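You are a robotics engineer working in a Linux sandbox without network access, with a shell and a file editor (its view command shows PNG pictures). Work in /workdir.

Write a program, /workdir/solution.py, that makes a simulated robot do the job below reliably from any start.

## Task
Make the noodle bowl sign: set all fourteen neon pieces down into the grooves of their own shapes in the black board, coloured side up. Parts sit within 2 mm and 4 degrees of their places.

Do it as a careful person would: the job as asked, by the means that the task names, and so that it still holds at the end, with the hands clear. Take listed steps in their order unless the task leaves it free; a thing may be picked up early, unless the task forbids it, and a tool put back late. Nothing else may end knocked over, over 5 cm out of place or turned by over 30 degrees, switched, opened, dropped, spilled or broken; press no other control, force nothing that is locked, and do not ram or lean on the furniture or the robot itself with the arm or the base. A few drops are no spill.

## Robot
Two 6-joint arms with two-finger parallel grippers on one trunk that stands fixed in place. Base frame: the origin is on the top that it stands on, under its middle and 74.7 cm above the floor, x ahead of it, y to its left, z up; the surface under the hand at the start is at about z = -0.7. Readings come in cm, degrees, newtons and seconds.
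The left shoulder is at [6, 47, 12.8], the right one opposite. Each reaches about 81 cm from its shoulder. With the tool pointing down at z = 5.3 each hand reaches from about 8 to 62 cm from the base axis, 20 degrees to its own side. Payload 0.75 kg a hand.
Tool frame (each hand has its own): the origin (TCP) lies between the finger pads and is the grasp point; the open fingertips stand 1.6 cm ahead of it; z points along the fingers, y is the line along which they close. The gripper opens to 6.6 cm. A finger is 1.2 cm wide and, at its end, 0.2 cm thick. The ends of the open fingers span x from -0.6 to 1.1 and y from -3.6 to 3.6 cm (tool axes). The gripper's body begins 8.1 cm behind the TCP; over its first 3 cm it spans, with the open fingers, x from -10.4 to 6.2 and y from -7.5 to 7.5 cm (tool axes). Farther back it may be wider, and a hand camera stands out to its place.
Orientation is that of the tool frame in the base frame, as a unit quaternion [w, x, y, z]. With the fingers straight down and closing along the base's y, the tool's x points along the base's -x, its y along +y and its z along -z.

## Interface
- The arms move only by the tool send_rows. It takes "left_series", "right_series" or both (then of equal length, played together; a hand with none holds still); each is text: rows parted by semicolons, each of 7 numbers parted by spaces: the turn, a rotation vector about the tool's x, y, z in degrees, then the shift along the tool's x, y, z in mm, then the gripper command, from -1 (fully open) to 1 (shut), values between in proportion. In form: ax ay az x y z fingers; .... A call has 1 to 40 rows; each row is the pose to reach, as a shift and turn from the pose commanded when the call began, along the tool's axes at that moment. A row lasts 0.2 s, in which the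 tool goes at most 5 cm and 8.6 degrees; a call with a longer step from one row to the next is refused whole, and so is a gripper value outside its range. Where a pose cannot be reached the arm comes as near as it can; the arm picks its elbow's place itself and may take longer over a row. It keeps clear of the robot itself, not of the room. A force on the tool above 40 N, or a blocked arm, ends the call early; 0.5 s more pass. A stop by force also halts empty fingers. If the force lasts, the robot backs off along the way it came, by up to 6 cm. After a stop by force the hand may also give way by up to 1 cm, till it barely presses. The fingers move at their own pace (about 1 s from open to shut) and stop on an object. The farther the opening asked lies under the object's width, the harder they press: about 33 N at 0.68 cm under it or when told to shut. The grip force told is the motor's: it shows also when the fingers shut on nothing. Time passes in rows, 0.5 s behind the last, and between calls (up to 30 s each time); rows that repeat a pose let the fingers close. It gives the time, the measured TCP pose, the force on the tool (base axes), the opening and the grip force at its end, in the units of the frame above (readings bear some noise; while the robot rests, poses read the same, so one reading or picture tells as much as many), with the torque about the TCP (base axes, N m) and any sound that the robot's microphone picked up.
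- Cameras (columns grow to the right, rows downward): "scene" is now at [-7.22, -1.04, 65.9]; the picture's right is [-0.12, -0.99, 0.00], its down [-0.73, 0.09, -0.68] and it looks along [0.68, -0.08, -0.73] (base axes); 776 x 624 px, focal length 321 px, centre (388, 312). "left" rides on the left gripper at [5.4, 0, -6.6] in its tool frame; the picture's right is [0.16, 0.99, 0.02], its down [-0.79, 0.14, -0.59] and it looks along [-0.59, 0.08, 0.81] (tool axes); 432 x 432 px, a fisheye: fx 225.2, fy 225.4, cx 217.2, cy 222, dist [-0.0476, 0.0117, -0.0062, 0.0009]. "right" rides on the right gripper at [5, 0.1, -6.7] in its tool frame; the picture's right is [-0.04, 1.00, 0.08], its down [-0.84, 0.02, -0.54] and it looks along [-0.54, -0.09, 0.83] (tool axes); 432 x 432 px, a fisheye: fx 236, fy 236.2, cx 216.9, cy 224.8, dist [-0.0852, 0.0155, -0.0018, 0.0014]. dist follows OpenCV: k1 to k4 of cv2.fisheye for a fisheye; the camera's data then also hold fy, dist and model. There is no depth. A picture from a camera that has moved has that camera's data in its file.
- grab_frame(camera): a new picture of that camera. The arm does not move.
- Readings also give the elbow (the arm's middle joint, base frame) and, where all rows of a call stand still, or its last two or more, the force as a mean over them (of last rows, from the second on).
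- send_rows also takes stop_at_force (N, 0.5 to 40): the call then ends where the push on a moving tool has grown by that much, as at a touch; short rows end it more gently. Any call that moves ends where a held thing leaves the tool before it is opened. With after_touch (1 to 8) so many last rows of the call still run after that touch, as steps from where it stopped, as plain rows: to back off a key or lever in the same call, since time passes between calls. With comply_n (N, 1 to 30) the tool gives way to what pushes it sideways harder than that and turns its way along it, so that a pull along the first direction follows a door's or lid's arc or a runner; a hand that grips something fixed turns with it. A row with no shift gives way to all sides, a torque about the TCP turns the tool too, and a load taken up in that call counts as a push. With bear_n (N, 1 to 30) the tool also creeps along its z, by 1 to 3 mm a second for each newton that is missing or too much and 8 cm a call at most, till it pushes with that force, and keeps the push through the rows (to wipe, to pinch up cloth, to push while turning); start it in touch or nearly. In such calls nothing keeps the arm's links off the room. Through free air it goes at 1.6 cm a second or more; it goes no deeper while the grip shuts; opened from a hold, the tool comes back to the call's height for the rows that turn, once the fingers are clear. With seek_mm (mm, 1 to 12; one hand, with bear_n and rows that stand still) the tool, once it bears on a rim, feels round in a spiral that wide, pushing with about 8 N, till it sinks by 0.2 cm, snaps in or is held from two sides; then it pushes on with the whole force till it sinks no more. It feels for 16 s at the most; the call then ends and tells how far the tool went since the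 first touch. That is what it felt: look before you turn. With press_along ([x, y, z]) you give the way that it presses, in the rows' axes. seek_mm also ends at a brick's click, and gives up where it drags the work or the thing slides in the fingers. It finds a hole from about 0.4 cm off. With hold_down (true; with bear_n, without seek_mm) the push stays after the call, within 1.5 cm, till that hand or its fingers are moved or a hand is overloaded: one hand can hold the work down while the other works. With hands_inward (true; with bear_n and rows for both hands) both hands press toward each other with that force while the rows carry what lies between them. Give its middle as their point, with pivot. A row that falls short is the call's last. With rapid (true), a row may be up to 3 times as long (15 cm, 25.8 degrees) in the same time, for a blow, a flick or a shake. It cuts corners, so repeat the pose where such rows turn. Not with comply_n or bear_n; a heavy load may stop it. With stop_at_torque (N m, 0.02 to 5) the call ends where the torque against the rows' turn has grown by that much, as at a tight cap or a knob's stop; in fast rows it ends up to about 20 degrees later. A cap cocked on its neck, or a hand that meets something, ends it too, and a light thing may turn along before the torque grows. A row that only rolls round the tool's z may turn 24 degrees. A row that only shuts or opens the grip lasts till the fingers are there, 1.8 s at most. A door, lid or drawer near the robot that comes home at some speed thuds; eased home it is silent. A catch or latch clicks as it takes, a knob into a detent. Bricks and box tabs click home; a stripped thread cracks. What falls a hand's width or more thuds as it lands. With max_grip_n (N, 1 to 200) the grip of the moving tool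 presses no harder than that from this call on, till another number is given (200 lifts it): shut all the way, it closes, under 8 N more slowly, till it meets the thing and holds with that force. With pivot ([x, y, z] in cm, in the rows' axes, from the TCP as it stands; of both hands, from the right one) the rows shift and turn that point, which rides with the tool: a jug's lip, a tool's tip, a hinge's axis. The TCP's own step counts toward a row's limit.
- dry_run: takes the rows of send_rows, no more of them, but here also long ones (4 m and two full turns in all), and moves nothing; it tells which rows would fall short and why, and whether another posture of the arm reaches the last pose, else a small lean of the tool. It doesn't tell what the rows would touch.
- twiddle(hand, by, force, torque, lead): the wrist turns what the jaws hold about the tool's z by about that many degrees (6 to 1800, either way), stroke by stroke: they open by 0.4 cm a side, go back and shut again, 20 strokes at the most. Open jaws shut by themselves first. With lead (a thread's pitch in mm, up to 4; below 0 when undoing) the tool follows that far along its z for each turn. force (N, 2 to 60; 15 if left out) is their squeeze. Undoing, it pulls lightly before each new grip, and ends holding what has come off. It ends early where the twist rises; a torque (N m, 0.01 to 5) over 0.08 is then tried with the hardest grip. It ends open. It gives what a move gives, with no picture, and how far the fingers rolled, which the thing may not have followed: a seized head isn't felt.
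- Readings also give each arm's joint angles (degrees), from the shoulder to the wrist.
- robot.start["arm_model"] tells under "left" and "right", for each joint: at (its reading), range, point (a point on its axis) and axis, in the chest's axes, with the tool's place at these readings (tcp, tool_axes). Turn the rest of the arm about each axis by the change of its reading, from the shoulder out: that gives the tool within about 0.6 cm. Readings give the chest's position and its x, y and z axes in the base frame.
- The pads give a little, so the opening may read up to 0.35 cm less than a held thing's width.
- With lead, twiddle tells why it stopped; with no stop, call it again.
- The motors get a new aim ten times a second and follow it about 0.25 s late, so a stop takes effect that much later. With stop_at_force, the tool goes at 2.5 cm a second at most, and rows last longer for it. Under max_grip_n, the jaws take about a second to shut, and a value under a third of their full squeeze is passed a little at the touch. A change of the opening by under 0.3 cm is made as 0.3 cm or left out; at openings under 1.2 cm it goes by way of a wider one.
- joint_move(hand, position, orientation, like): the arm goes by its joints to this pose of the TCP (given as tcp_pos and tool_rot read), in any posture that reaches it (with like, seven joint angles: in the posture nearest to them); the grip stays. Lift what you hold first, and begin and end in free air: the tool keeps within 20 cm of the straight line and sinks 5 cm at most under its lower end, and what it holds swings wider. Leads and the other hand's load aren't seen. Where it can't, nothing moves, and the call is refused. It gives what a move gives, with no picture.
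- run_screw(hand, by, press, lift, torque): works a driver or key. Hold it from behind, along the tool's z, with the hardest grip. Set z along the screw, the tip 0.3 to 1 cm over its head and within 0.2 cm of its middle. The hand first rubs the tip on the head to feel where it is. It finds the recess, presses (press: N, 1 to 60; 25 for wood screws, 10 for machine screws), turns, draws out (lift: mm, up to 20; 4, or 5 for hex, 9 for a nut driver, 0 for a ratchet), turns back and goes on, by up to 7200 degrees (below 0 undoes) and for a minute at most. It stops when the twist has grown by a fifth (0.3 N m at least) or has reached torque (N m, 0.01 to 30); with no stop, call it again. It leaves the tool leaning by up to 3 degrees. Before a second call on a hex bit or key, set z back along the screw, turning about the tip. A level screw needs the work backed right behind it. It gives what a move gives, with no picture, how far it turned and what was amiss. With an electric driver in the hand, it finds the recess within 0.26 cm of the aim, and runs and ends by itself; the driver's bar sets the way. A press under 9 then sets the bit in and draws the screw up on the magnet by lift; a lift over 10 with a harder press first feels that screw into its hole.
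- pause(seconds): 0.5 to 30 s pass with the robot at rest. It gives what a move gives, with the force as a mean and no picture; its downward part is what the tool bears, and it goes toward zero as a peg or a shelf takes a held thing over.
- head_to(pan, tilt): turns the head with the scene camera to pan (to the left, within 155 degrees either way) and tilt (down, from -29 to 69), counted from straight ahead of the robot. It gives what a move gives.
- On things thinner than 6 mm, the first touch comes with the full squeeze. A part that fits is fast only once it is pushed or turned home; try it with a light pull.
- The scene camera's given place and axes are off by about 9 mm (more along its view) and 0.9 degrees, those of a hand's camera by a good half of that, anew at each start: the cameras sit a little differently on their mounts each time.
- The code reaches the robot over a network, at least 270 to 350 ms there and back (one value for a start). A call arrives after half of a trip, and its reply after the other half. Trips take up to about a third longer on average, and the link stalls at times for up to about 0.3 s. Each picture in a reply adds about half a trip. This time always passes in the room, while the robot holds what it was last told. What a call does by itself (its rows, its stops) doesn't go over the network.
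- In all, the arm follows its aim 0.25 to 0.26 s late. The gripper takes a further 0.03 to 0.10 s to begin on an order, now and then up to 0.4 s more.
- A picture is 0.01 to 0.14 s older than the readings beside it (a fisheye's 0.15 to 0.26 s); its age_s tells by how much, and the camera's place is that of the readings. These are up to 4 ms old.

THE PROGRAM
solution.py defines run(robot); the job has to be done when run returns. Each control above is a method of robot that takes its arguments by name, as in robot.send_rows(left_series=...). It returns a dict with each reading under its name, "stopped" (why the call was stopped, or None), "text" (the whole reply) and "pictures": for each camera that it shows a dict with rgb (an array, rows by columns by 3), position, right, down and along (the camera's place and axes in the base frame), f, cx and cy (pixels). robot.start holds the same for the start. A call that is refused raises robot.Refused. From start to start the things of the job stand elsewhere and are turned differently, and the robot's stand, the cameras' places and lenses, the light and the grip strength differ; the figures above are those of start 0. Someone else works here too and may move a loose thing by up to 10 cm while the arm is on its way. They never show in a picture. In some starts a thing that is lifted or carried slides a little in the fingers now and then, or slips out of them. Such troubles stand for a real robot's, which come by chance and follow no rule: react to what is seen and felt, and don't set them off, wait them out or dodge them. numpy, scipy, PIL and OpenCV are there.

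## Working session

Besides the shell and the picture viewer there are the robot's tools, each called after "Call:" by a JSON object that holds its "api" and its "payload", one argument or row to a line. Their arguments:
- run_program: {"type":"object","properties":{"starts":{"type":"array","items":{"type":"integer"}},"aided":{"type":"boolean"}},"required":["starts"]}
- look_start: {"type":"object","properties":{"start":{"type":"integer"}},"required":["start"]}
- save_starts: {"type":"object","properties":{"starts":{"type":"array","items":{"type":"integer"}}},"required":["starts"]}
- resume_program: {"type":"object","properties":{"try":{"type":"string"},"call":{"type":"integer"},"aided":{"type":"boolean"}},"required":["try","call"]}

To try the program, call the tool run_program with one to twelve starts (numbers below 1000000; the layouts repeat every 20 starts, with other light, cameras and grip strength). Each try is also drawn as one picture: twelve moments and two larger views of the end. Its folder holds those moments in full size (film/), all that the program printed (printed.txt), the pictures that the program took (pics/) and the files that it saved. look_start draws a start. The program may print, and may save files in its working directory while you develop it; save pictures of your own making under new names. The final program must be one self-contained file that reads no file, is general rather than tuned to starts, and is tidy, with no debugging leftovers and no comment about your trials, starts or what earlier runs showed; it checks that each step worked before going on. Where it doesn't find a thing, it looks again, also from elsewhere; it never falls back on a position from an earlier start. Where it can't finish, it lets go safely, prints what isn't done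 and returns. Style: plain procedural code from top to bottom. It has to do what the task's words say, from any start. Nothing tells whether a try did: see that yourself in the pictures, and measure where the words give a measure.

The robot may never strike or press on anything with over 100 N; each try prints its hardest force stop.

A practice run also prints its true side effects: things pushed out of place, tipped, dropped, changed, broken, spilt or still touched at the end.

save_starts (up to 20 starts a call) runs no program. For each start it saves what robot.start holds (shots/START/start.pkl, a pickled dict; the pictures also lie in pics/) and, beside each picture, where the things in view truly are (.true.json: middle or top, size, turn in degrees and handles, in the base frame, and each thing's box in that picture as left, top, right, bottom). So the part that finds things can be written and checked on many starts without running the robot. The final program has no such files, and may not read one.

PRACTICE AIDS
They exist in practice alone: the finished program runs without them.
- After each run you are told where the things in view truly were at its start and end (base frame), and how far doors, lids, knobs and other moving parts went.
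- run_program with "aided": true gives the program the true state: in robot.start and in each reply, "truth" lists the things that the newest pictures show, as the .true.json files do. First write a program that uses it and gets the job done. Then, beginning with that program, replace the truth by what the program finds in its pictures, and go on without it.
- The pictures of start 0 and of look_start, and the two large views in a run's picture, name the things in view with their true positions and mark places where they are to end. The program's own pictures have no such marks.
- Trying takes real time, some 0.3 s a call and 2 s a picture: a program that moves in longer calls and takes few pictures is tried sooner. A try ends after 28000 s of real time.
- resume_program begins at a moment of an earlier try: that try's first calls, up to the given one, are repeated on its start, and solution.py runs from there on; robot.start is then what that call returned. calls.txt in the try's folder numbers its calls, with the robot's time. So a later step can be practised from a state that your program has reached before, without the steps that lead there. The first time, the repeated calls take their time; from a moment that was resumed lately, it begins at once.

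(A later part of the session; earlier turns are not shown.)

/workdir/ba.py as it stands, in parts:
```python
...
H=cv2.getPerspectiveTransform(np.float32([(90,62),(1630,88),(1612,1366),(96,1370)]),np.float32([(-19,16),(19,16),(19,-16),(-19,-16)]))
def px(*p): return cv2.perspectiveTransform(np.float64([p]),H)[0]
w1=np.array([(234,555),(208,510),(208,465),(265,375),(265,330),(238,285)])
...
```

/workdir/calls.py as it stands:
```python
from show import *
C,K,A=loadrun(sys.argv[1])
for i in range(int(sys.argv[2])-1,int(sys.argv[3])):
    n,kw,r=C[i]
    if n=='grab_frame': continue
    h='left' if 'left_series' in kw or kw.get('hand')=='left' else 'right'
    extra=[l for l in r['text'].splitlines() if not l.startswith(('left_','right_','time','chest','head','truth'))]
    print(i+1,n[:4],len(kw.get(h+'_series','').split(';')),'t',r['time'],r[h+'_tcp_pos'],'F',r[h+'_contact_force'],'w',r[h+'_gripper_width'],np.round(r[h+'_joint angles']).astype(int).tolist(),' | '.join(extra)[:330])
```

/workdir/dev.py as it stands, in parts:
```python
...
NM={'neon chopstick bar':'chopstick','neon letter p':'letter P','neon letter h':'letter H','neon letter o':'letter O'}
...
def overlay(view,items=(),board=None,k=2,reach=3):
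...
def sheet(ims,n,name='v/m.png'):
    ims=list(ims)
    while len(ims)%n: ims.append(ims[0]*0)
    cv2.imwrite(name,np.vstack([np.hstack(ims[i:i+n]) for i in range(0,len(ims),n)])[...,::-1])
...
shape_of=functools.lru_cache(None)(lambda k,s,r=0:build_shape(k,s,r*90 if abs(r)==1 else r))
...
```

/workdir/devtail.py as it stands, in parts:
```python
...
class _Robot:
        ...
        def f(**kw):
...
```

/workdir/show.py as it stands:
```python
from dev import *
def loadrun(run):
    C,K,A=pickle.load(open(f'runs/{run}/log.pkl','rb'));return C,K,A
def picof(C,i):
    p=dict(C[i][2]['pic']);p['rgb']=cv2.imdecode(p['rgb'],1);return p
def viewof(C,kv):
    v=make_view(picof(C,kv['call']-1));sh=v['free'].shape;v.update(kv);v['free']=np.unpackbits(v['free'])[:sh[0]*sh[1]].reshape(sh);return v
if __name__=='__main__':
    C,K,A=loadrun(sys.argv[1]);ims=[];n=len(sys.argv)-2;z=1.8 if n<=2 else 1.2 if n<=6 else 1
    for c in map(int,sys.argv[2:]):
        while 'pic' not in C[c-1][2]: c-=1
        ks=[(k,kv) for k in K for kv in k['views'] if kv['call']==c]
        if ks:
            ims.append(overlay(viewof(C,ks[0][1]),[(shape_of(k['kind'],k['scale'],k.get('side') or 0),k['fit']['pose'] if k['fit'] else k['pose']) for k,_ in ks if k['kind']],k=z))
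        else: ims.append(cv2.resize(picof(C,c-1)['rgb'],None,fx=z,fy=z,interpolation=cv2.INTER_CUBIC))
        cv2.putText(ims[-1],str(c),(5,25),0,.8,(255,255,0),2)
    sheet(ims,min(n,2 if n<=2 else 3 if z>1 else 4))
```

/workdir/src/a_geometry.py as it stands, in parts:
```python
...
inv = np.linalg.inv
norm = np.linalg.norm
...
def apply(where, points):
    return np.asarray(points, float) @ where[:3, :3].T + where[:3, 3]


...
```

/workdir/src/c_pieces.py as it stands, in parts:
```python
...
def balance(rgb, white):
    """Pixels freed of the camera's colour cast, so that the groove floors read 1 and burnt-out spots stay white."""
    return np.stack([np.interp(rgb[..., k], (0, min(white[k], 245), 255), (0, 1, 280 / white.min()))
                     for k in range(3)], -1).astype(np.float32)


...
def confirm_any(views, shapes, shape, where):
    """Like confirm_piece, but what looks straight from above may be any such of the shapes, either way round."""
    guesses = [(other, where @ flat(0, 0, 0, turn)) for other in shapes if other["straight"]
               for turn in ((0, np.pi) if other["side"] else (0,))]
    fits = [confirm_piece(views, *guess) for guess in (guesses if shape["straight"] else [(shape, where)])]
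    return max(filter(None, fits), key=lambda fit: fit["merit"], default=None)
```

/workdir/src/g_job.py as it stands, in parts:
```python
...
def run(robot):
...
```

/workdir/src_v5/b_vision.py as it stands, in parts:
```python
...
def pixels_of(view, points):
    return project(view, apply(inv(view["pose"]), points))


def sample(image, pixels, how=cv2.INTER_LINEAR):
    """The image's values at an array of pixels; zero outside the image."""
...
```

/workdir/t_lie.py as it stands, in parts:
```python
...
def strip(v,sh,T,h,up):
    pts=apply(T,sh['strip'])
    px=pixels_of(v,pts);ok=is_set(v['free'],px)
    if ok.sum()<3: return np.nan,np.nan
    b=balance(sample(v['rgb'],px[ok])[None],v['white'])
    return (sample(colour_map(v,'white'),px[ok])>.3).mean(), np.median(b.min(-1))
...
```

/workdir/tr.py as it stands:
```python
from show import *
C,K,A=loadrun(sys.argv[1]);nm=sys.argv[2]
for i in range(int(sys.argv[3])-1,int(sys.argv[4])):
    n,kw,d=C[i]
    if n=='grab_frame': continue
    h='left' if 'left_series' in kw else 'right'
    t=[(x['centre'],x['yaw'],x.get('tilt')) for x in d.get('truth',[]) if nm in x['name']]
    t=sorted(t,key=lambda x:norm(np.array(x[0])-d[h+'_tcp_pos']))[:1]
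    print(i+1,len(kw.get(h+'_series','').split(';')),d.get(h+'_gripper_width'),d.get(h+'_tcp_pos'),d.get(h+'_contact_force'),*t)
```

```bash
cd /workdir && python3 ev.py 027 | cut -c1-130 | sed 's/ lean 0//; s/np.float64//g'; cat drops.py | cut -c1-200
```

```text
# 027_start142 moves 27 wiggles 24 unconf 17 checks 7 calls 902 n 14 xy 219.5 z -0.4..4.6 yaw 68.1 tilt 144 [((219.46761
    foot bar left  None 1.2 tilt 0 0 :: 190 FAIL FORCED DROP foot bar 8 28
    foot bar left FALLEN None 0.5 tilt 0 -22 :: 227 LOST foot bar
    foot bar left FALLEN None 0.5 tilt 0 -22 :: 227 NOT RIGHTED
    foot bar left FALLEN None 0.5 tilt 0 -22 :: 227 SEARCH 1
    foot bar left FALLEN None 0.5 tilt 0 -22 :: 239 LOST foot bar
    foot bar left FALLEN None 0.5 tilt 0 -22 :: 239 SEARCH 1
    foot bar left FALLEN None 0.5 tilt 0 -22 :: 272 LOST foot bar
    foot bar left FALLEN None 0.5 tilt 0 -22 :: 272 SEARCH 1
    accent hook left  None 3.0 tilt 0 0 :: 336 SEARCH 1
    bowl arc left  0 3.7 tilt 24 0 :: 641 LOST foot bar
    chopstick right  4 1.7 tilt 24 0 :: 654 FAIL FORCED DROP chopstick 14 35
    chopstick right  4 1.7 tilt 24 0 :: 662 NOT SEATED
    chopstick right FALLEN None 0.6 tilt 0 22 :: 692 NOT RIGHTED
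    chopstick right FALLEN None 0.6 tilt 0 -22 :: 722 RIGHTED
    chopstick right  4 1.6 tilt 30 0 :: 749 NOT SEATED
    chopstick left  4 2.9 tilt 0 0 :: 780 NOT SEATED
    chopstick left  4 5.2 tilt 0 0 :: 810 NOT SEATED
    chopstick left  4 5.0 tilt 0 0 :: 822 NOT DOWN [-1.5  0.2 -3.7 -0.4 -0.5  0.2]
    chopstick left  4 5.0 tilt 0 0 :: 822 GRIP FAILED
    chopstick left  4 5.2 tilt 0 0 :: 835 NOT DOWN [-0.4  0.4 -3.7 -0.3 -0.3 -0.0]
    chopstick left  4 5.2 tilt 0 0 :: 835 GRIP FAILED
    chopstick left  4 5.6 tilt 0 0 :: 850 NOT DOWN [-1.2 -0.1 -4.1 -0.2 -0.2  0.2]
    chopstick left  4 5.6 tilt 0 0 :: 850 GRIP FAILED
    chopstick left  4 5.8 tilt 0 0 :: 864 NOT DOWN [ 1.1 -0.8 -3.3  0.2  0.3  0.0]
# 027_start145 moves 26 wiggles 16 unconf 4 checks 4 calls 689 n 14 xy 201.2 z -10.0..-0.0 yaw 27.5 tilt 90 [((201.16785
    chopstick right  None 1.2 tilt 0 0 :: 129 FAIL FORCED DROP chopstick 16 28
    chopstick left FALLEN None 3.1 tilt 11 22 lean 11 :: 206 NOT DOWN [ 8.3  2.0 -7.3 -0.5  0.9 -0.1]
    chopstick left FALLEN None 3.1 tilt 11 22 lean 11 :: 206 GRIP FAILED
    chopstick right  None 1.2 tilt 0 0 lean 11 :: 226 GRIP FAILED
    chopstick right  None 1.8 tilt 0 0 lean 13 :: 243 GRIP FAILED
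    steam wave left  9 0.4 tilt 0 0 :: 463 FAIL FORCED DROP steam wave 11 22
    steam wave left  9 0.4 tilt 0 0 :: 471 NOT SEATED
    chopstick right FALLEN None 0.6 tilt 0 22 :: 601 NOT DOWN [ -0.4  -1.1 -13.3   1.1   1.1   0.1]
    chopstick right FALLEN None 0.6 tilt 0 22 :: 601 GRIP FAILED
    chopstick right FALLEN None 0.6 tilt 0 -22 :: 615 NOT DOWN [  0.6   1.0 -12.6  -0.7  -0.6  -0.1]
    chopstick right FALLEN None 0.6 tilt 0 -22 :: 615 GRIP FAILED
    chopstick right FALLEN None 0.7 tilt 0 22 :: 628 NOT DOWN [ -1.0  -0.8 -12.9   0.8   1.0  -0.2]
    chopstick right FALLEN None 0.7 tilt 0 22 :: 628 GRIP FAILED
    chopstick right FALLEN None 0.8 tilt 0 -22 :: 641 NOT DOWN [  0.9   0.4 -12.9  -0.8  -1.0   0.0]
    chopstick right FALLEN None 0.8 tilt 0 -22 :: 641 GRIP FAILED
    chopstick right FALLEN None 0.9 tilt 0 -22 :: 656 NOT DOWN [  0.8   0.9 -13.4  -1.1  -1.0  -0.2]
    chopstick right FALLEN None 0.9 tilt 0 -22 :: 656 GRIP FAILED
    chopstick right FALLEN None 0.9 tilt 0 22 :: 670 NOT DOWN [ -0.7  -1.0 -14.2   1.1   1.3  -0.1]
    chopstick right FALLEN None 0.9 tilt 0 22 :: 670 GRIP FAILED
# 027_start148 moves 19 wiggles 21 unconf 16 checks 7 calls 866 n 14 xy 49.9 z -5.9..0.1 yaw 12.4 tilt 180 [((49.9145683
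    steam wave left  8 1.2 tilt 12 0 :: 205 GRIP FAILED
    steam wave left  8 1.2 tilt 12 0 :: 217 FAIL FORCED DROP steam wave 22 26
    steam wave left  8 1.2 tilt 12 0 :: 225 NOT SEATED
    steam wave left  8 1.2 tilt 12 0 :: 225 SEARCH 1
    letter P right  10 1.3 tilt 0 0 :: 394 FAIL FORCED DROP letter P 59 62
    letter P right  10 1.3 tilt 0 0 :: 403 NOT SEATED
    chopstick right FALLEN None 1.4 tilt 0 0 :: 488 GRIP FAILED
    chopstick right  4 3.0 tilt 30 0 :: 498 FAIL FORCED DROP chopstick 15 43
    chopstick right  4 3.0 tilt 30 0 :: 506 NOT SEATED
    steam wave left  8 1.2 tilt 12 0 :: 549 NOT DOWN [  3.2  -1.0 -17.4   0.1  -0.2   0.2]
    steam wave left  8 1.2 tilt 12 0 :: 549 GRIP FAILED
    bowl arc left  0 1.7 tilt 0 0 :: 639 SEARCH 1
    bowl arc left  0 1.7 tilt 0 0 :: 714 SEARCH 1
    bowl arc left  0 1.7 tilt 0 0 :: 789 SEARCH 1
# 027_start150 moves 18 wiggles 27 unconf 1 checks 3 calls 559 n 14 xy 1.2 z -0.2..-0.2 yaw 0.2 tilt 0 []
    letter H right  11 1.9 tilt 12 0 :: 293 GRIP FAILED
    steam wave left  7 0.5 tilt 0 0 :: 392 FAIL FORCED DROP steam wave 4 30
    steam wave left  7 0.5 tilt 0 0 :: 400 NOT SEATED
# 027_start151 moves 18 wiggles 14 unconf 3 checks 3 calls 552 n 14 xy 1.4 z -0.6..-0.6 yaw 1.3 tilt 0 []
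    accent hook left  None 1.4 tilt 12 0 :: 76 FAIL FORCED DROP accent hook 27 35
    chopstick right  4 3.1 tilt 30 0 :: 289 FAIL FORCED DROP chopstick 34 43
    chopstick right  4 3.1 tilt 30 0 :: 297 NOT SEATED
    chopstick right FALLEN None 1.9 tilt 0 -22 :: 326 RIGHTED
    zigzag left  6 0.9 tilt 0 0 :: 392 FAIL FORCED DROP zigzag 12 24
    zigzag left  6 0.9 tilt 0 0 :: 400 NOT SEATED
# 027_start154 moves 17 wiggles 16 unconf 0 checks 4 calls 530 n 14 xy 1.7 z -0.5..-0.5 yaw 0.1 tilt 0 []
    foot bar left FALLEN None 0.9 tilt 0 -22 :: 101 GRIP FAILED
    zigzag left  6 0.9 tilt 0 0 :: 146 FAIL FORCED DROP zigzag 47 68
    zigzag left  6 0.9 tilt 0 0 :: 155 NOT SEATED
    steam wave left  9 2.3 tilt 35 0 :: 223 FAIL FORCED DROP steam wave 19 36
    steam wave left  9 2.3 tilt 35 0 :: 224 STOPPED in row 8 (left hand): the held thing left the tool; the commanded pose 
    steam wave left  9 2.3 tilt 35 0 :: 232 NOT SEATED
# 027_start155 moves 20 wiggles 15 unconf 1 checks 5 calls 612 n 14 xy 1.1 z -0.6..-0.6 yaw 0.5 tilt 0 []
    zigzag left  6 0.9 tilt 0 0 :: 217 FAIL FORCED DROP zigzag 39 44
    zigzag left  6 0.9 tilt 0 0 :: 226 NOT SEATED
    bowl arc left  0 1.8 tilt 0 0 :: 269 STOPPED in row 7 (left hand): the held thing left the tool; the commanded pose is 
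    bowl arc left  0 1.8 tilt 0 0 :: 274 NOT SEATED
    letter P right  10 1.5 tilt 0 0 :: 423 GRIP FAILED
    chopstick right  5 1.6 tilt 24 0 :: 436 FAIL FORCED DROP chopstick 16 42
    chopstick right  5 1.6 tilt 24 0 :: 444 NOT SEATED
    chopstick right FALLEN None 0.6 tilt 0 -22 :: 472 NOT RIGHTED
    chopstick right FALLEN None 0.6 tilt 0 22 :: 502 RIGHTED
# 027_start156 moves 18 wiggles 20 unconf 11 checks 4 calls 662 n 14 xy 78.5 z -0.2..0.8 yaw 12.7 tilt 41 [((78.53238158
    long bar right  3 0.5 tilt 0 0 :: 184 NOT SEATED
    long bar right  3 0.5 tilt 0 0 lean 2 :: 215 NOT SEATED
    foot bar left  2 0.5 tilt 0 0 :: 433 FAIL FORCED DROP foot bar 7 51
    foot bar left  2 0.5 tilt 0 0 :: 441 NOT SEATED
    steam wave left  8 0.7 tilt 0 0 :: 480 FAIL FORCED DROP steam wave 16 23
    steam wave left  8 0.7 tilt 0 0 :: 492 LOST steam wave
    steam wave left  8 0.7 tilt 0 0 :: 492 NOT SEATED
    steam wave left  8 0.7 tilt 0 0 :: 492 SEARCH 1
    steam wave left  8 0.7 tilt 0 0 :: 535 LOST steam wave
    steam wave left  8 0.7 tilt 0 0 :: 535 SEARCH 1
    steam wave left  8 0.7 tilt 0 0 :: 551 LOST steam wave
    steam wave left  8 0.7 tilt 0 0 :: 551 SEARCH 1
    steam wave left  8 0.7 tilt 0 0 :: 567 LOST steam wave
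    steam wave left  8 0.7 tilt 0 0 :: 567 SEARCH 1
    bowl arc left  0 2.0 tilt 0 0 :: 642 LOST steam wave
from show import *
for d in sorted(sum((glob.glob(f'runs/{a}*') for a in sys.argv[1:]),[])):
    N=open(d+'/notes.txt').read().splitlines();C,K,A=loadrun(d[5:]);print('#',d)
    seen=set();out=[]
    for i,c in enumerate(C):
        if 'pic' in c[2]:
            for x in c[2].get('truth',[]):
                if x['name'].startswith('neon') and x['tilt']>4:
                    key=(x['name'],round(x['tilt']/10),round(x['centre'][0]/2),round(x['centre'][1]/2))
                    if key not in seen and c[2][c[1]['camera']+'_gripper_width' if c[1]['camera']!='scene' else 'x'] if False else key not in seen:
                        w=[cc[2][c[1]['camera']+'_gripper_width'] for cc in C[:i] if c[1]['camera']+'_gripper_width' in cc[2]]
                        if w and w[-1]>5: seen.add(key);out.append('%d %s t%d z%.1f'%(i+1,x['name'][5:],x['tilt'],x['centre'][2]))
    print('  drops',[l.split()[0]+' '+' '.join(l.split()[3:-2]) for l in N if 'FORCED' in l])
    print('  ',' | '.join(out))
```

```bash
cd /workdir && cat > an_nat.py <<'E'
from show import *
import re
n=0
for d in sorted(glob.glob('runs/0[12]*')):
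    try: N=open(d+'/notes.txt').read().splitlines()
    except: continue
    if not any(' cal ' in l for l in N): continue
    n+=1;cur=''
    for i,l in enumerate(N):
        if '=====' in l: cur=l.split('===== ')[1].split(' [')[0]
        if 'left the tool' in l and 'FORCED' not in N[i-1] and 'FALLEN' not in cur:
            C,K,A=loadrun(d[5:]);c=int(l.split()[0]);hand='left' if 'left_series' in C[c-1][1] else 'right'
            p0,p1=(np.array(C[j][2][hand+'_tcp_pos']) for j in (c-2,c-1)) if hand+'_tcp_pos' in C[c-2][2] else (0,np.array(C[c-1][2][hand+'_tcp_pos']))
            k=re.split(' left| right',cur)[0].strip()
            j=[j for j in range(c,c+12) if 'pic' in C[j][2]][0]
            T=[x for x in C[j][2].get('truth',[]) if NM.get(x['name'],x['name'][5:])==k]
            t=min(T,key=lambda x:norm(x['centre']-p1)) if T else {}
            print(d[5:],c,cur[:32],l.split('row')[1][:3],'/',C[c-1][1][hand+'_series'].count(';')+1,'moved',np.round(p1-p0,1),'tilt',t.get('tilt'),t.get('centre'))
print(n)
E
python3 an_nat.py; for r in 142 145 148 156; do ls runs/027_start$r/film | tail -3 | tr '\n' ' '; done
```

```text
011_start16 1087 letter P right None 5.0 tilt 0 0 s s / 10 moved [-0.1 -0.2  2.4] tilt 0 [29.3, -9.0, 2.1]
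012_start24 435 steam wave left 9 0.6 tilt 0 0 l s s / 24 moved [  6.2 -10.4   3.4] tilt 90 [32.6, 21.7, 1.3]
022_start112 281 chopstick right  4 1.5 tilt 24 0 s s / 40 moved [-0.1  0.1  3.4] tilt 90 [34.1, -40.7, 0.6]
022_start113 387 zigzag left  6 0.7 tilt 0 0 lean s s / 40 moved [-0.   0.1  3.1] tilt 0 [38.5, 24.8, 0.6]
027_start155 269 bowl arc left  0 1.8 tilt 0 0 le s s / 40 moved [-0.1 -0.2  3. ] tilt 0 [47.0, 33.4, 0.4]
52
09_1416s.png 10_1744s.png 11_1988s.png 09_1136s.png 10_1333s.png 11_1487s.png 09_1287s.png 10_1584s.png 11_1819s.png 09_1038s.png 10_1281s.png 11_1397s.png 
```

```bash
cd /workdir && cat > sh2.py <<'E'
"""sh2.py run@call ... : pictures from several runs"""
from show import *
ims=[];cache={};n=len(sys.argv)-1;z=1.8 if n<=2 else 1.2 if n<=6 else .9
for a in sys.argv[1:]:
    r,c=a.split('@');c=int(c)
    if r not in cache: cache={r:loadrun(r)}
    C,K,A=cache[r]
    while 'pic' not in C[c-1][2]: c-=1
    ks=[(k,kv) for k in K for kv in k['views'] if kv['call']==c]
    ims.append(overlay(viewof(C,ks[0][1]),[(shape_of(k['kind'],k['scale'],k.get('side') or 0),k['fit']['pose'] if k['fit'] else k['pose']) for k,_ in ks if k['kind']],k=z) if ks else cv2.resize(picof(C,c-1)['rgb'],None,fx=z,fy=z))
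    cv2.putText(ims[-1],a[9:],(5,25),0,.7,(255,255,0),2)
sheet(ims,min(n,2 if n<=2 else 3 if z>1 else 4))
E
python3 sh2.py 027_start142@223 027_start142@810 027_start145@591 027_start148@221 027_start148@540 027_start156@488
```

```text
(no output)
```

View /workdir/v/m.png

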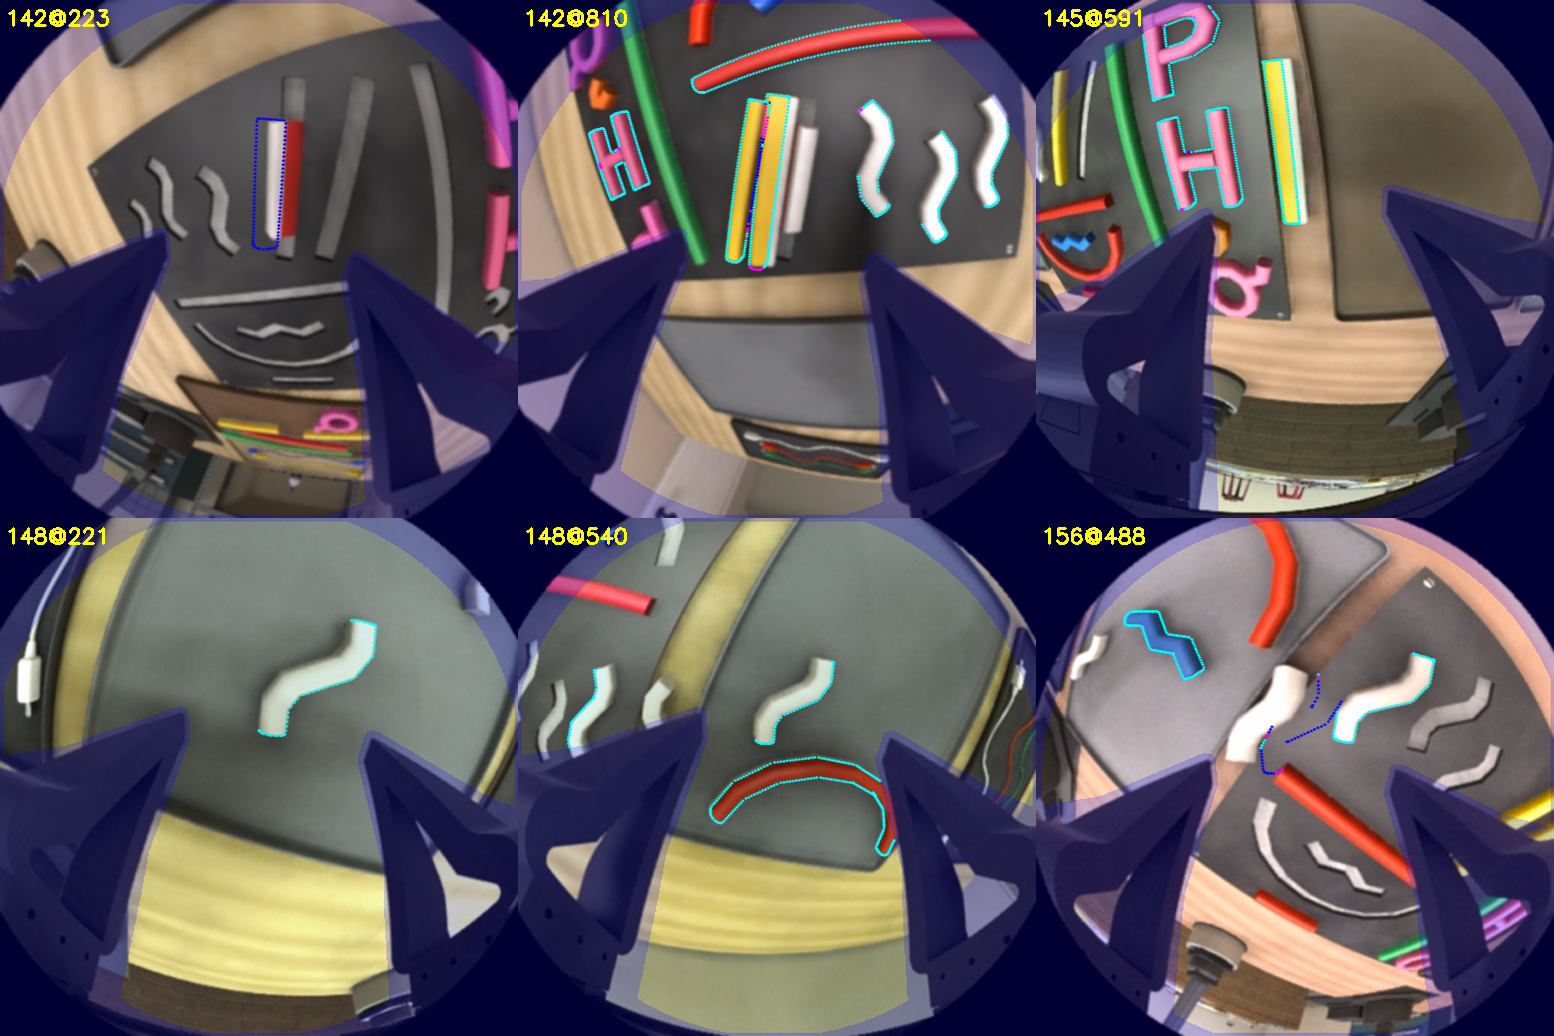

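```bash
cd /workdir && f(){ awk -v a=$2 -v b=$3 '$1>=a && $1<=b' runs/027_start$1/notes.txt | grep -v "aimed\|track" | grep -v "  off [^l]\|off letter" | cut -c1-140; echo; }; f 148 474 496; f 154 84 108; f 148 534 556; f 156 155 242; python3 sh2.py 027_start148@476 027_start148@478 027_start154@89 027_start154@91 027_start148@542 027_start148@553
```

```text
475 ===== chopstick right FALLEN None 1.4 tilt 0 0 lean 0 [34.8  8.6 -0.0]
477 close False 55 0.47 0.98 1.0 [ 0.1 -1.2 -0.0  0.0 -0.0  0.3]
485 shut 1.0 [-1.0 -1.4  3.6  0.2  0.0  0.0]
488 GRIP FAILED
492 ===== chopstick right  4 3.0 tilt 30 0 lean 0 [34.5  8.5 -0.4]
494 close False 83 0.67 1.0 0.74 [-0.3  0.3  0.5  0.0  0.0 -0.1]

89 ===== foot bar left FALLEN None 0.9 tilt 0 -22 lean 0 [ 18.3 -35.2  -0.4]
91 close False 80 0.89 1.0 1.0 [-0.1 -0.2 -0.2  0.0 -0.0 -0.1]
98 shut 1.29 [-0.0  0.0  3.2 -0.1 -0.0 -0.1]
101 GRIP FAILED
105 ===== foot bar left  2 0.7 tilt 0 0 lean 0 [ 19.1 -35.2  -0.7]
107 close True 86 1.0 1.0 1.0 [-0.1 -0.2  0.3  0.0 -0.0 -0.2]

542 ===== steam wave left  8 1.2 tilt 12 0 lean 0 [-26.4   1.3  -0.7]
544 close True 53 1.0 1.0 1.0 [ 0.1  0.4  0.7  0.0 -0.0  0.1]
549 NOT DOWN [  3.2  -1.0 -17.4   0.1  -0.2   0.2]
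549 GRIP FAILED
553 ===== steam wave left  8 1.4 tilt -12 0 lean 0 [-26.3   1.3  -0.7]
555 close True 44 0.96 1.0 1.0 [ 0.0 -0.1  0.3 -0.1  0.0 -0.2]

155 ===== long bar right  3 0.5 tilt 0 0 lean 0 [42.5 -1.1 -0.7]
157 close True 193 0.91 0.77 0.99 [ 0.0  0.1 -1.6 -0.0  0.1 -0.0]
165 shut 1.19 [-0.9  0.1 -0.2 -0.1  0.1  0.0]
167 held 153 0.94 [-0.0  0.3  0.5  0.1  0.5 -0.0] [0.5 0.1 0.4 3.0 0.4 0.0]
169 held 147 0.91 [ 0.0 -0.0  0.2  0.0 -0.4 -0.0] [0.5 0.1 0.4 3.0 0.4 0.0]
172 WIGGLE [-1.9  0.4 -2.4 -0.3  0.2  0.1]
173 press [-2.3  0.6 -2.8 -0.0 -0.0  0.1]
174 WIGGLE [-0.5  0.8 -3.0 -0.1  0.2  0.2]
175 press [ 0.0  1.2 -3.1 -0.0 -0.1  0.1]
176 WIGGLE [-0.6  1.1 -3.1 -0.0 -0.0 -0.0]
177 press [-0.3  1.3 -3.1 -0.0  0.1 -0.0]
184   off long bar 3 [16.7  1.5  8.5] 1
184 NOT SEATED
188   off long bar 3 [13.2  1.0  9.2] 2
188 ===== long bar right  3 0.5 tilt 0 0 lean 2 [ 8.4 -1.4 -0.1]
190 close True 215 1.0 0.78 1.0 [-0.0 -0.3 -1.1  0.0 -0.0 -0.1]
196 shut 1.19 [-0.7  0.2  1.0 -0.1 -0.0 -0.2]
198 held 153 0.95 [-0.0 -0.2  0.2  0.1 -0.9  0.1] [0.5 0.1 0.4 3.0 0.3 0.0]
200 held 162 1.0 [-0.1  0.0  0.3  0.2  0.6 -0.1] [0.5 0.1 0.3 2.9 0.2 0.0]
203 WIGGLE [-1.1  1.0 -2.1 -0.1  0.2  0.2]
204 press [-0.9  1.1 -2.2  0.1 -0.3  0.1]
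205 WIGGLE [-1.8  1.2 -2.0 -0.2  0.2  0.1]
206 press [-1.4  1.3 -2.1  0.0 -0.1  0.1]
207 WIGGLE [-0.8  0.7 -2.2  0.0 -0.1 -0.0]
208 press [-0.3  1.1 -2.3 -0.1  0.2  0.1]
215   off long bar 3 [3.0 1.3 8.9] 2
215 NOT SEATED
219   off long bar 3 [2.9 1.5 7.8] 1
219 ===== long bar right  3 0.9 tilt 0 0 lean 1 [ 8.4 -0.3 -0.2]
221 close True 209 0.98 0.78 1.0 [ 0.1  0.1 -1.1 -0.0 -0.2 -0.0]
231 shut 1.19 [-1.1  0.7  0.3  0.1 -0.3 -0.2]
233 held 160 0.99 [ 0.1  0.3  0.4 -0.2  0.5  0.0] [0.5 0.1 0.3 2.9 0.2 0.0]
235 held 160 0.99 [ 0.0  0.0 -0.0 -0.3 -0.0 -0.0] [0.5 0.1 0.4 2.9 0.2 0.0]
238 WIGGLE [ 0.0  0.7 -4.2 -0.1  0.2  0.1]
239 press [ 0.6  0.4 -5.6 -0.2 -0.1  0.0]
```

View /workdir/v/m.png

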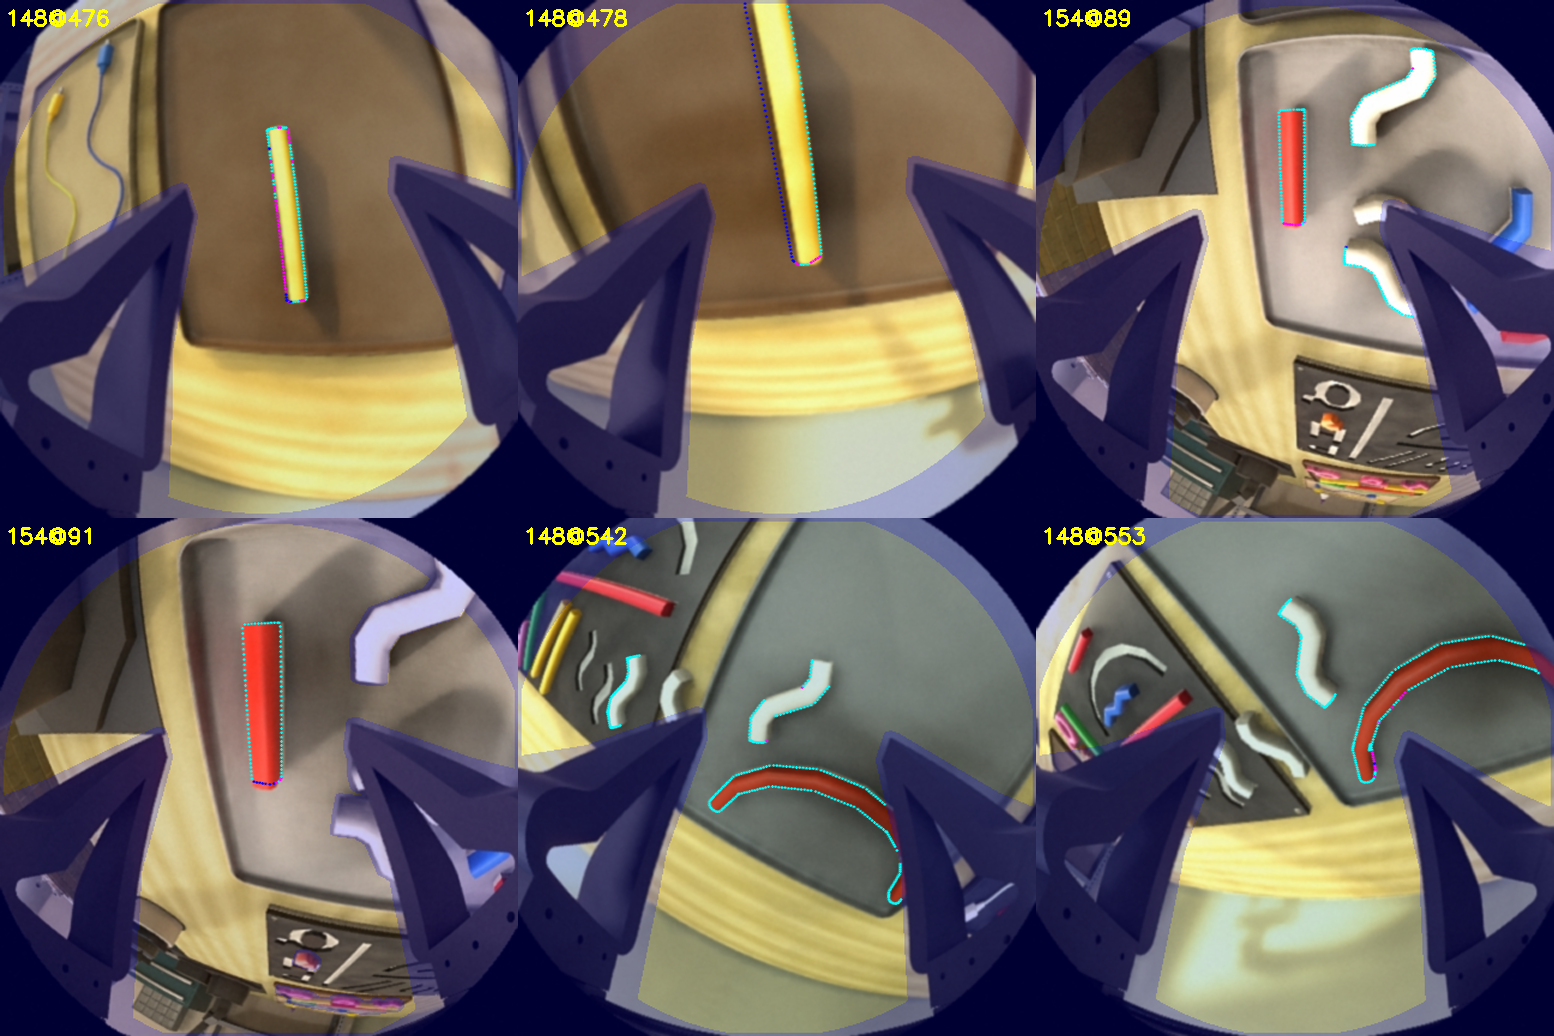

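```bash
cd /workdir && python3 calls.py 027_start148 543 550 | cut -c1-100; python3 tr.py 027_start156 "long bar" 148 216 | cut -c1-110 | awk 'NR%3==0'; python3 sh2.py 027_start156@153 027_start156@155 027_start156@157 027_start156@186 027_start156@188 027_start148@544
```

```text
543 send 7 t 1156.8 [46.23, 22.43, 5.69] F [-2.4, 0.8, 1.3] w 6.6 [28, 35, 0, 72, 7, 84, 46] left jo
545 send 3 t 1159.3 [46.2, 22.36, 5.69] F [-1.3, 1.8, 1.6] w 2.45 [28, 35, 0, 72, 7, 83, 46] left jo
546 send 4 t 1161.0 [46.08, 22.48, 4.29] F [2.4, -1.3, 3.6] w 2.45 [28, 35, 0, 74, 7, 81, 46] left j
547 send 2 t 1162.2 [45.87, 22.35, 3.89] F [-11.3, 7.1, 0.0] w 2.45 [29, 36, 0, 74, 8, 81, 46] left 
548 send 2 t 1163.4 [45.93, 22.33, 4.25] F [-0.2, -1.0, -5.1] w 2.45 [29, 36, 0, 74, 8, 81, 46] left
549 send 2 t 1164.7 [46.11, 22.23, 4.52] F [-12.4, 6.6, -0.4] w 2.45 [29, 36, 0, 73, 7, 82, 46] left
550 send 18 t 1169.1 [41.73, 21.31, 10.3] F [6.3, -4.4, 1.7] w 6.6 [43, 13, 0, 99, -18, 59, 6] left 
152 19 6.57 [42.07, -50.55, 20.67] [-0.3, 0.1, -3.7] ([40.2, -45.9, 1.2], -1.0, 0)
158 3 2.57 [42.49, -45.73, 5.8] [4.2, 1.1, 2.6] ([40.2, -45.9, 1.2], -1.0, 0)
161 2 2.57 [42.23, -45.92, 4.01] [4.1, 0.0, -5.1] ([40.2, -45.9, 1.2], -1.0, 0)
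164 2 2.57 [42.21, -45.87, 2.6] [-9.0, -0.8, 0.6] ([40.2, -45.9, 1.2], -1.0, 0)
168 5 1.19 [40.52, -12.24, 4.15] [1.5, 0.2, 2.0] ([38.3, -12.3, 2.8], 5.0, 1)
172 17 1.19 [40.19, -12.13, 3.07] [-8.0, -5.4, -1.7] ([38.0, -12.2, 1.8], 5.0, 2)
175 17 1.19 [40.36, -12.05, 3.0] [5.5, 5.9, 6.8] ([38.2, -12.1, 1.8], 5.0, 1)
178 2 1.19 [40.33, -12.04, 3.0] [0.3, 1.5, -0.1] ([38.1, -12.0, 1.8], 5.0, 1)
181 9 6.59 [39.12, -17.58, 20.4] [9.1, 7.2, 3.4] ([38.1, -12.0, 1.8], 5.0, 1)
187 8 6.59 [37.64, -17.85, 20.38] [8.7, 7.8, 2.2] ([38.1, -12.0, 1.8], 5.0, 1)
192 5 2.59 [37.89, -12.31, 4.66] [-2.2, -2.1, 2.9] ([38.1, -12.0, 1.8], 5.0, 1)
195 2 2.59 [37.84, -12.26, 3.13] [0.9, 0.0, 2.5] ([38.1, -12.0, 1.8], 5.0, 1)
199 5 1.19 [38.88, -12.24, 3.88] [-2.7, -2.6, 2.5] ([39.2, -12.0, 2.6], 6.0, 1)
203 17 1.19 [39.01, -12.14, 3.0] [-2.9, -2.2, 0.2] ([39.3, -11.9, 1.7], 5.0, 1)
206 17 1.19 [38.97, -12.12, 3.0] [0.4, 1.4, 5.2] ([39.3, -11.9, 1.7], 5.0, 1)
209 2 1.19 [39.08, -12.11, 3.01] [1.0, 1.1, 2.9] ([39.4, -11.9, 1.7], 5.0, 1)
212 10 6.59 [38.18, -7.92, 21.21] [-11.2, -15.5, -6.6] ([39.4, -11.9, 1.7], 5.0, 1)
```

View /workdir/v/m.png

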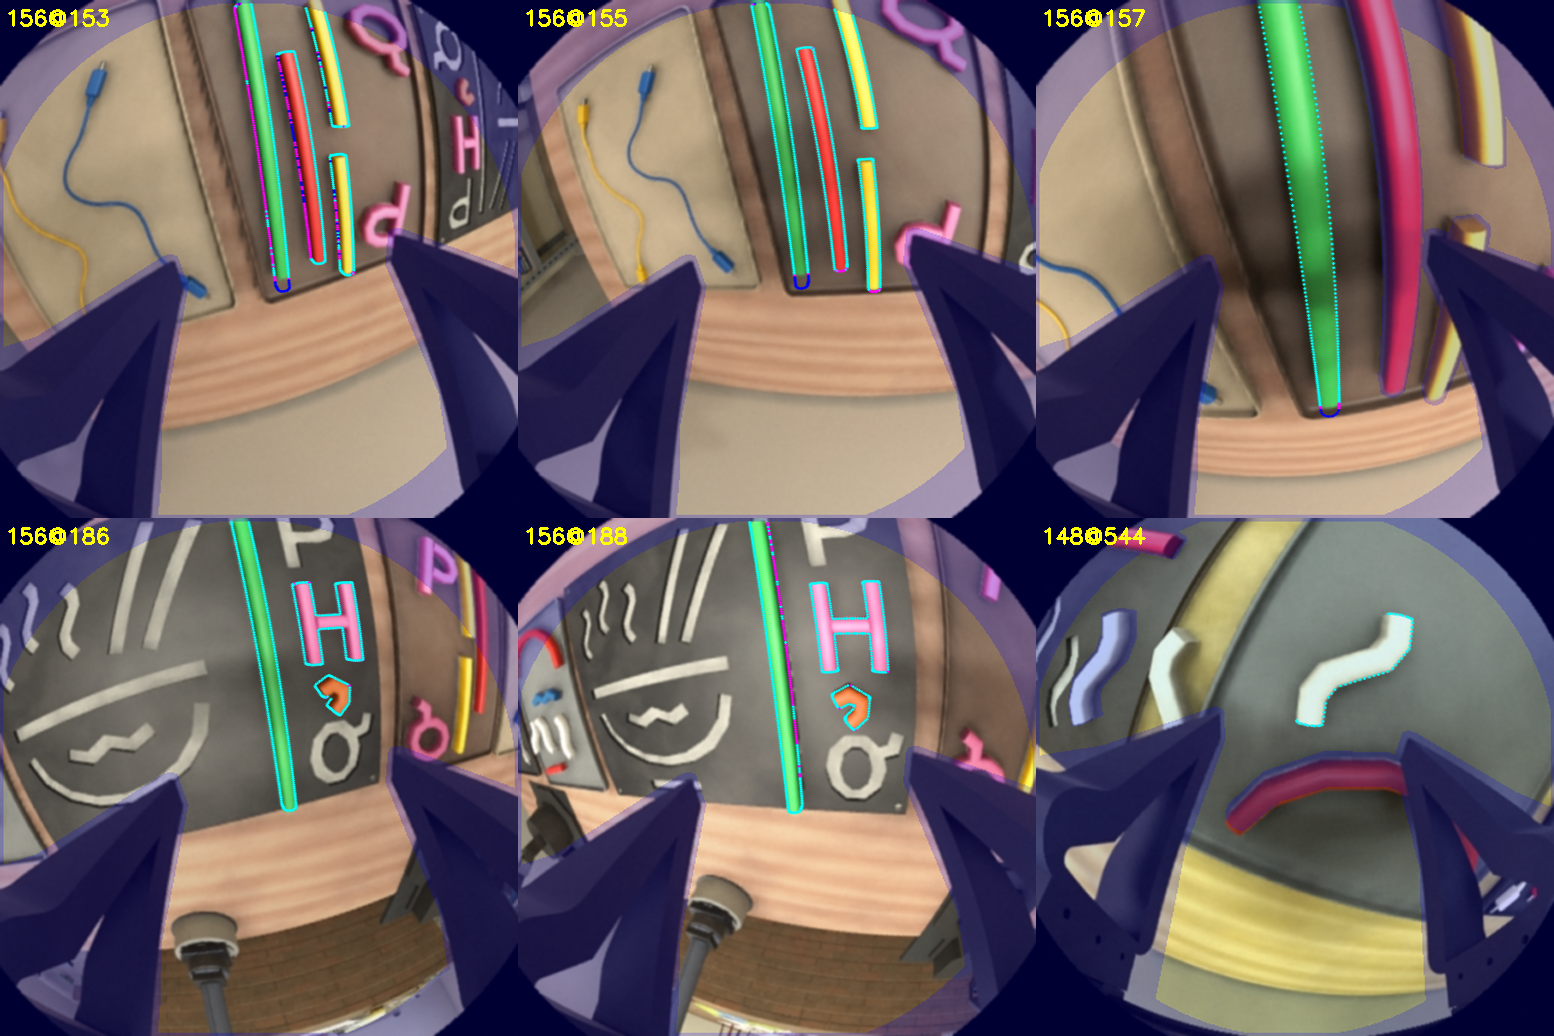

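```bash
cd /workdir && cat > t_any2.py <<'E'
from show import *
import collections
from multiprocessing import Pool
def one(run):
    C,K,A=loadrun(run);out=[]
    for k in K:
        if k['tag']=='piece' and k['kind'] in('chopstick','rim bar','long bar','foot bar') and k['pose'] is not None:
            c=apply(inv(k['base']),k['pose'][:3,3]);T=[x for x in C[k['call']-1][2]['truth'] if NM.get(x['name'],x['name'][5:])==k['kind']]
            if not T: continue
            t=min(T,key=lambda x:norm(x['centre']-c))
            if norm((t['centre']-c)[:2])>2.5: continue
            vs=[viewof(C,v) for v in k['views']]
            sh=shape_of(k['kind'],k['scale'],90);f=confirm_any(vs,[sh],sh,k['pose'])
            if f or t.get('tilt',0)>75:
                s0=shape_of(k['kind'],k['scale'],0);u=confirm_any(vs,[s0],s0,k['pose']);con=[]
                for v in vs if f else []:
                    g=lambda d:np.median(balance(sample(v['rgb'],pixels_of(v,apply(f['pose'],sh['strip']+(0,d,0)))),v['white']).min(-1))
                    con.append((round(float(g(0)),2),round(float(g(0)/min(g(.6),g(.9),g(1.2))),2),round(float(g(0)/g(1.5)),2)))
                out.append((t.get('tilt',0),run[2:],k['call'],k['kind'][:4],round(u['share'],2) if u else 0,round(f['share'],2) if f else 0,con))
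    return out
with Pool(2) as p: R=sum(p.map(one,[d[5:] for a in sys.argv[1:] for d in sorted(glob.glob(f'runs/{a}*'))]),[])
print('false');[print(*e) for e in R if e[0]<30]
T=[e for e in R if e[0]>75];print('true',len(T),'missed',sum(e[5]==0 for e in T),'missed & upright',sum(e[5]==0 and e[4]>0 for e in T))
print('margin',np.sort([e[5]-e[4] for e in T if e[5]])[:14].round(2).tolist())
print('contrast',np.sort([min(c[2] for c in e[6]) for e in T if e[5]])[:14].tolist())
E
time python3 t_any2.py 022 025 027 021
```

```text
false
0 2_start116 362 foot 1.0 0.69 [(0.79, 0.96, 0.91), (0.86, 1.01, 1.04)]
0 7_start154 89 foot 1.0 0.91 [(0.79, 1.17, 1.24), (0.83, 1.06, 1.55)]
0 7_start156 397 foot 1.0 0.74 [(0.79, 0.97, 0.92), (0.87, 0.97, 0.95)]
true 63 missed 20 missed & upright 3
margin [-0.16, -0.11, -0.03, 0.0, 0.0, 0.03, 0.05, 0.06, 0.06, 0.06, 0.07, 0.07, 0.07, 0.08]
contrast [1.13, 1.93, 2.01, 2.02, 2.03, 2.07, 2.19, 2.24, 2.27, 2.31, 2.31, 2.33, 2.35, 2.44]
real	2m15.974s
user	4m4.606s
sys	0m2.926s
```

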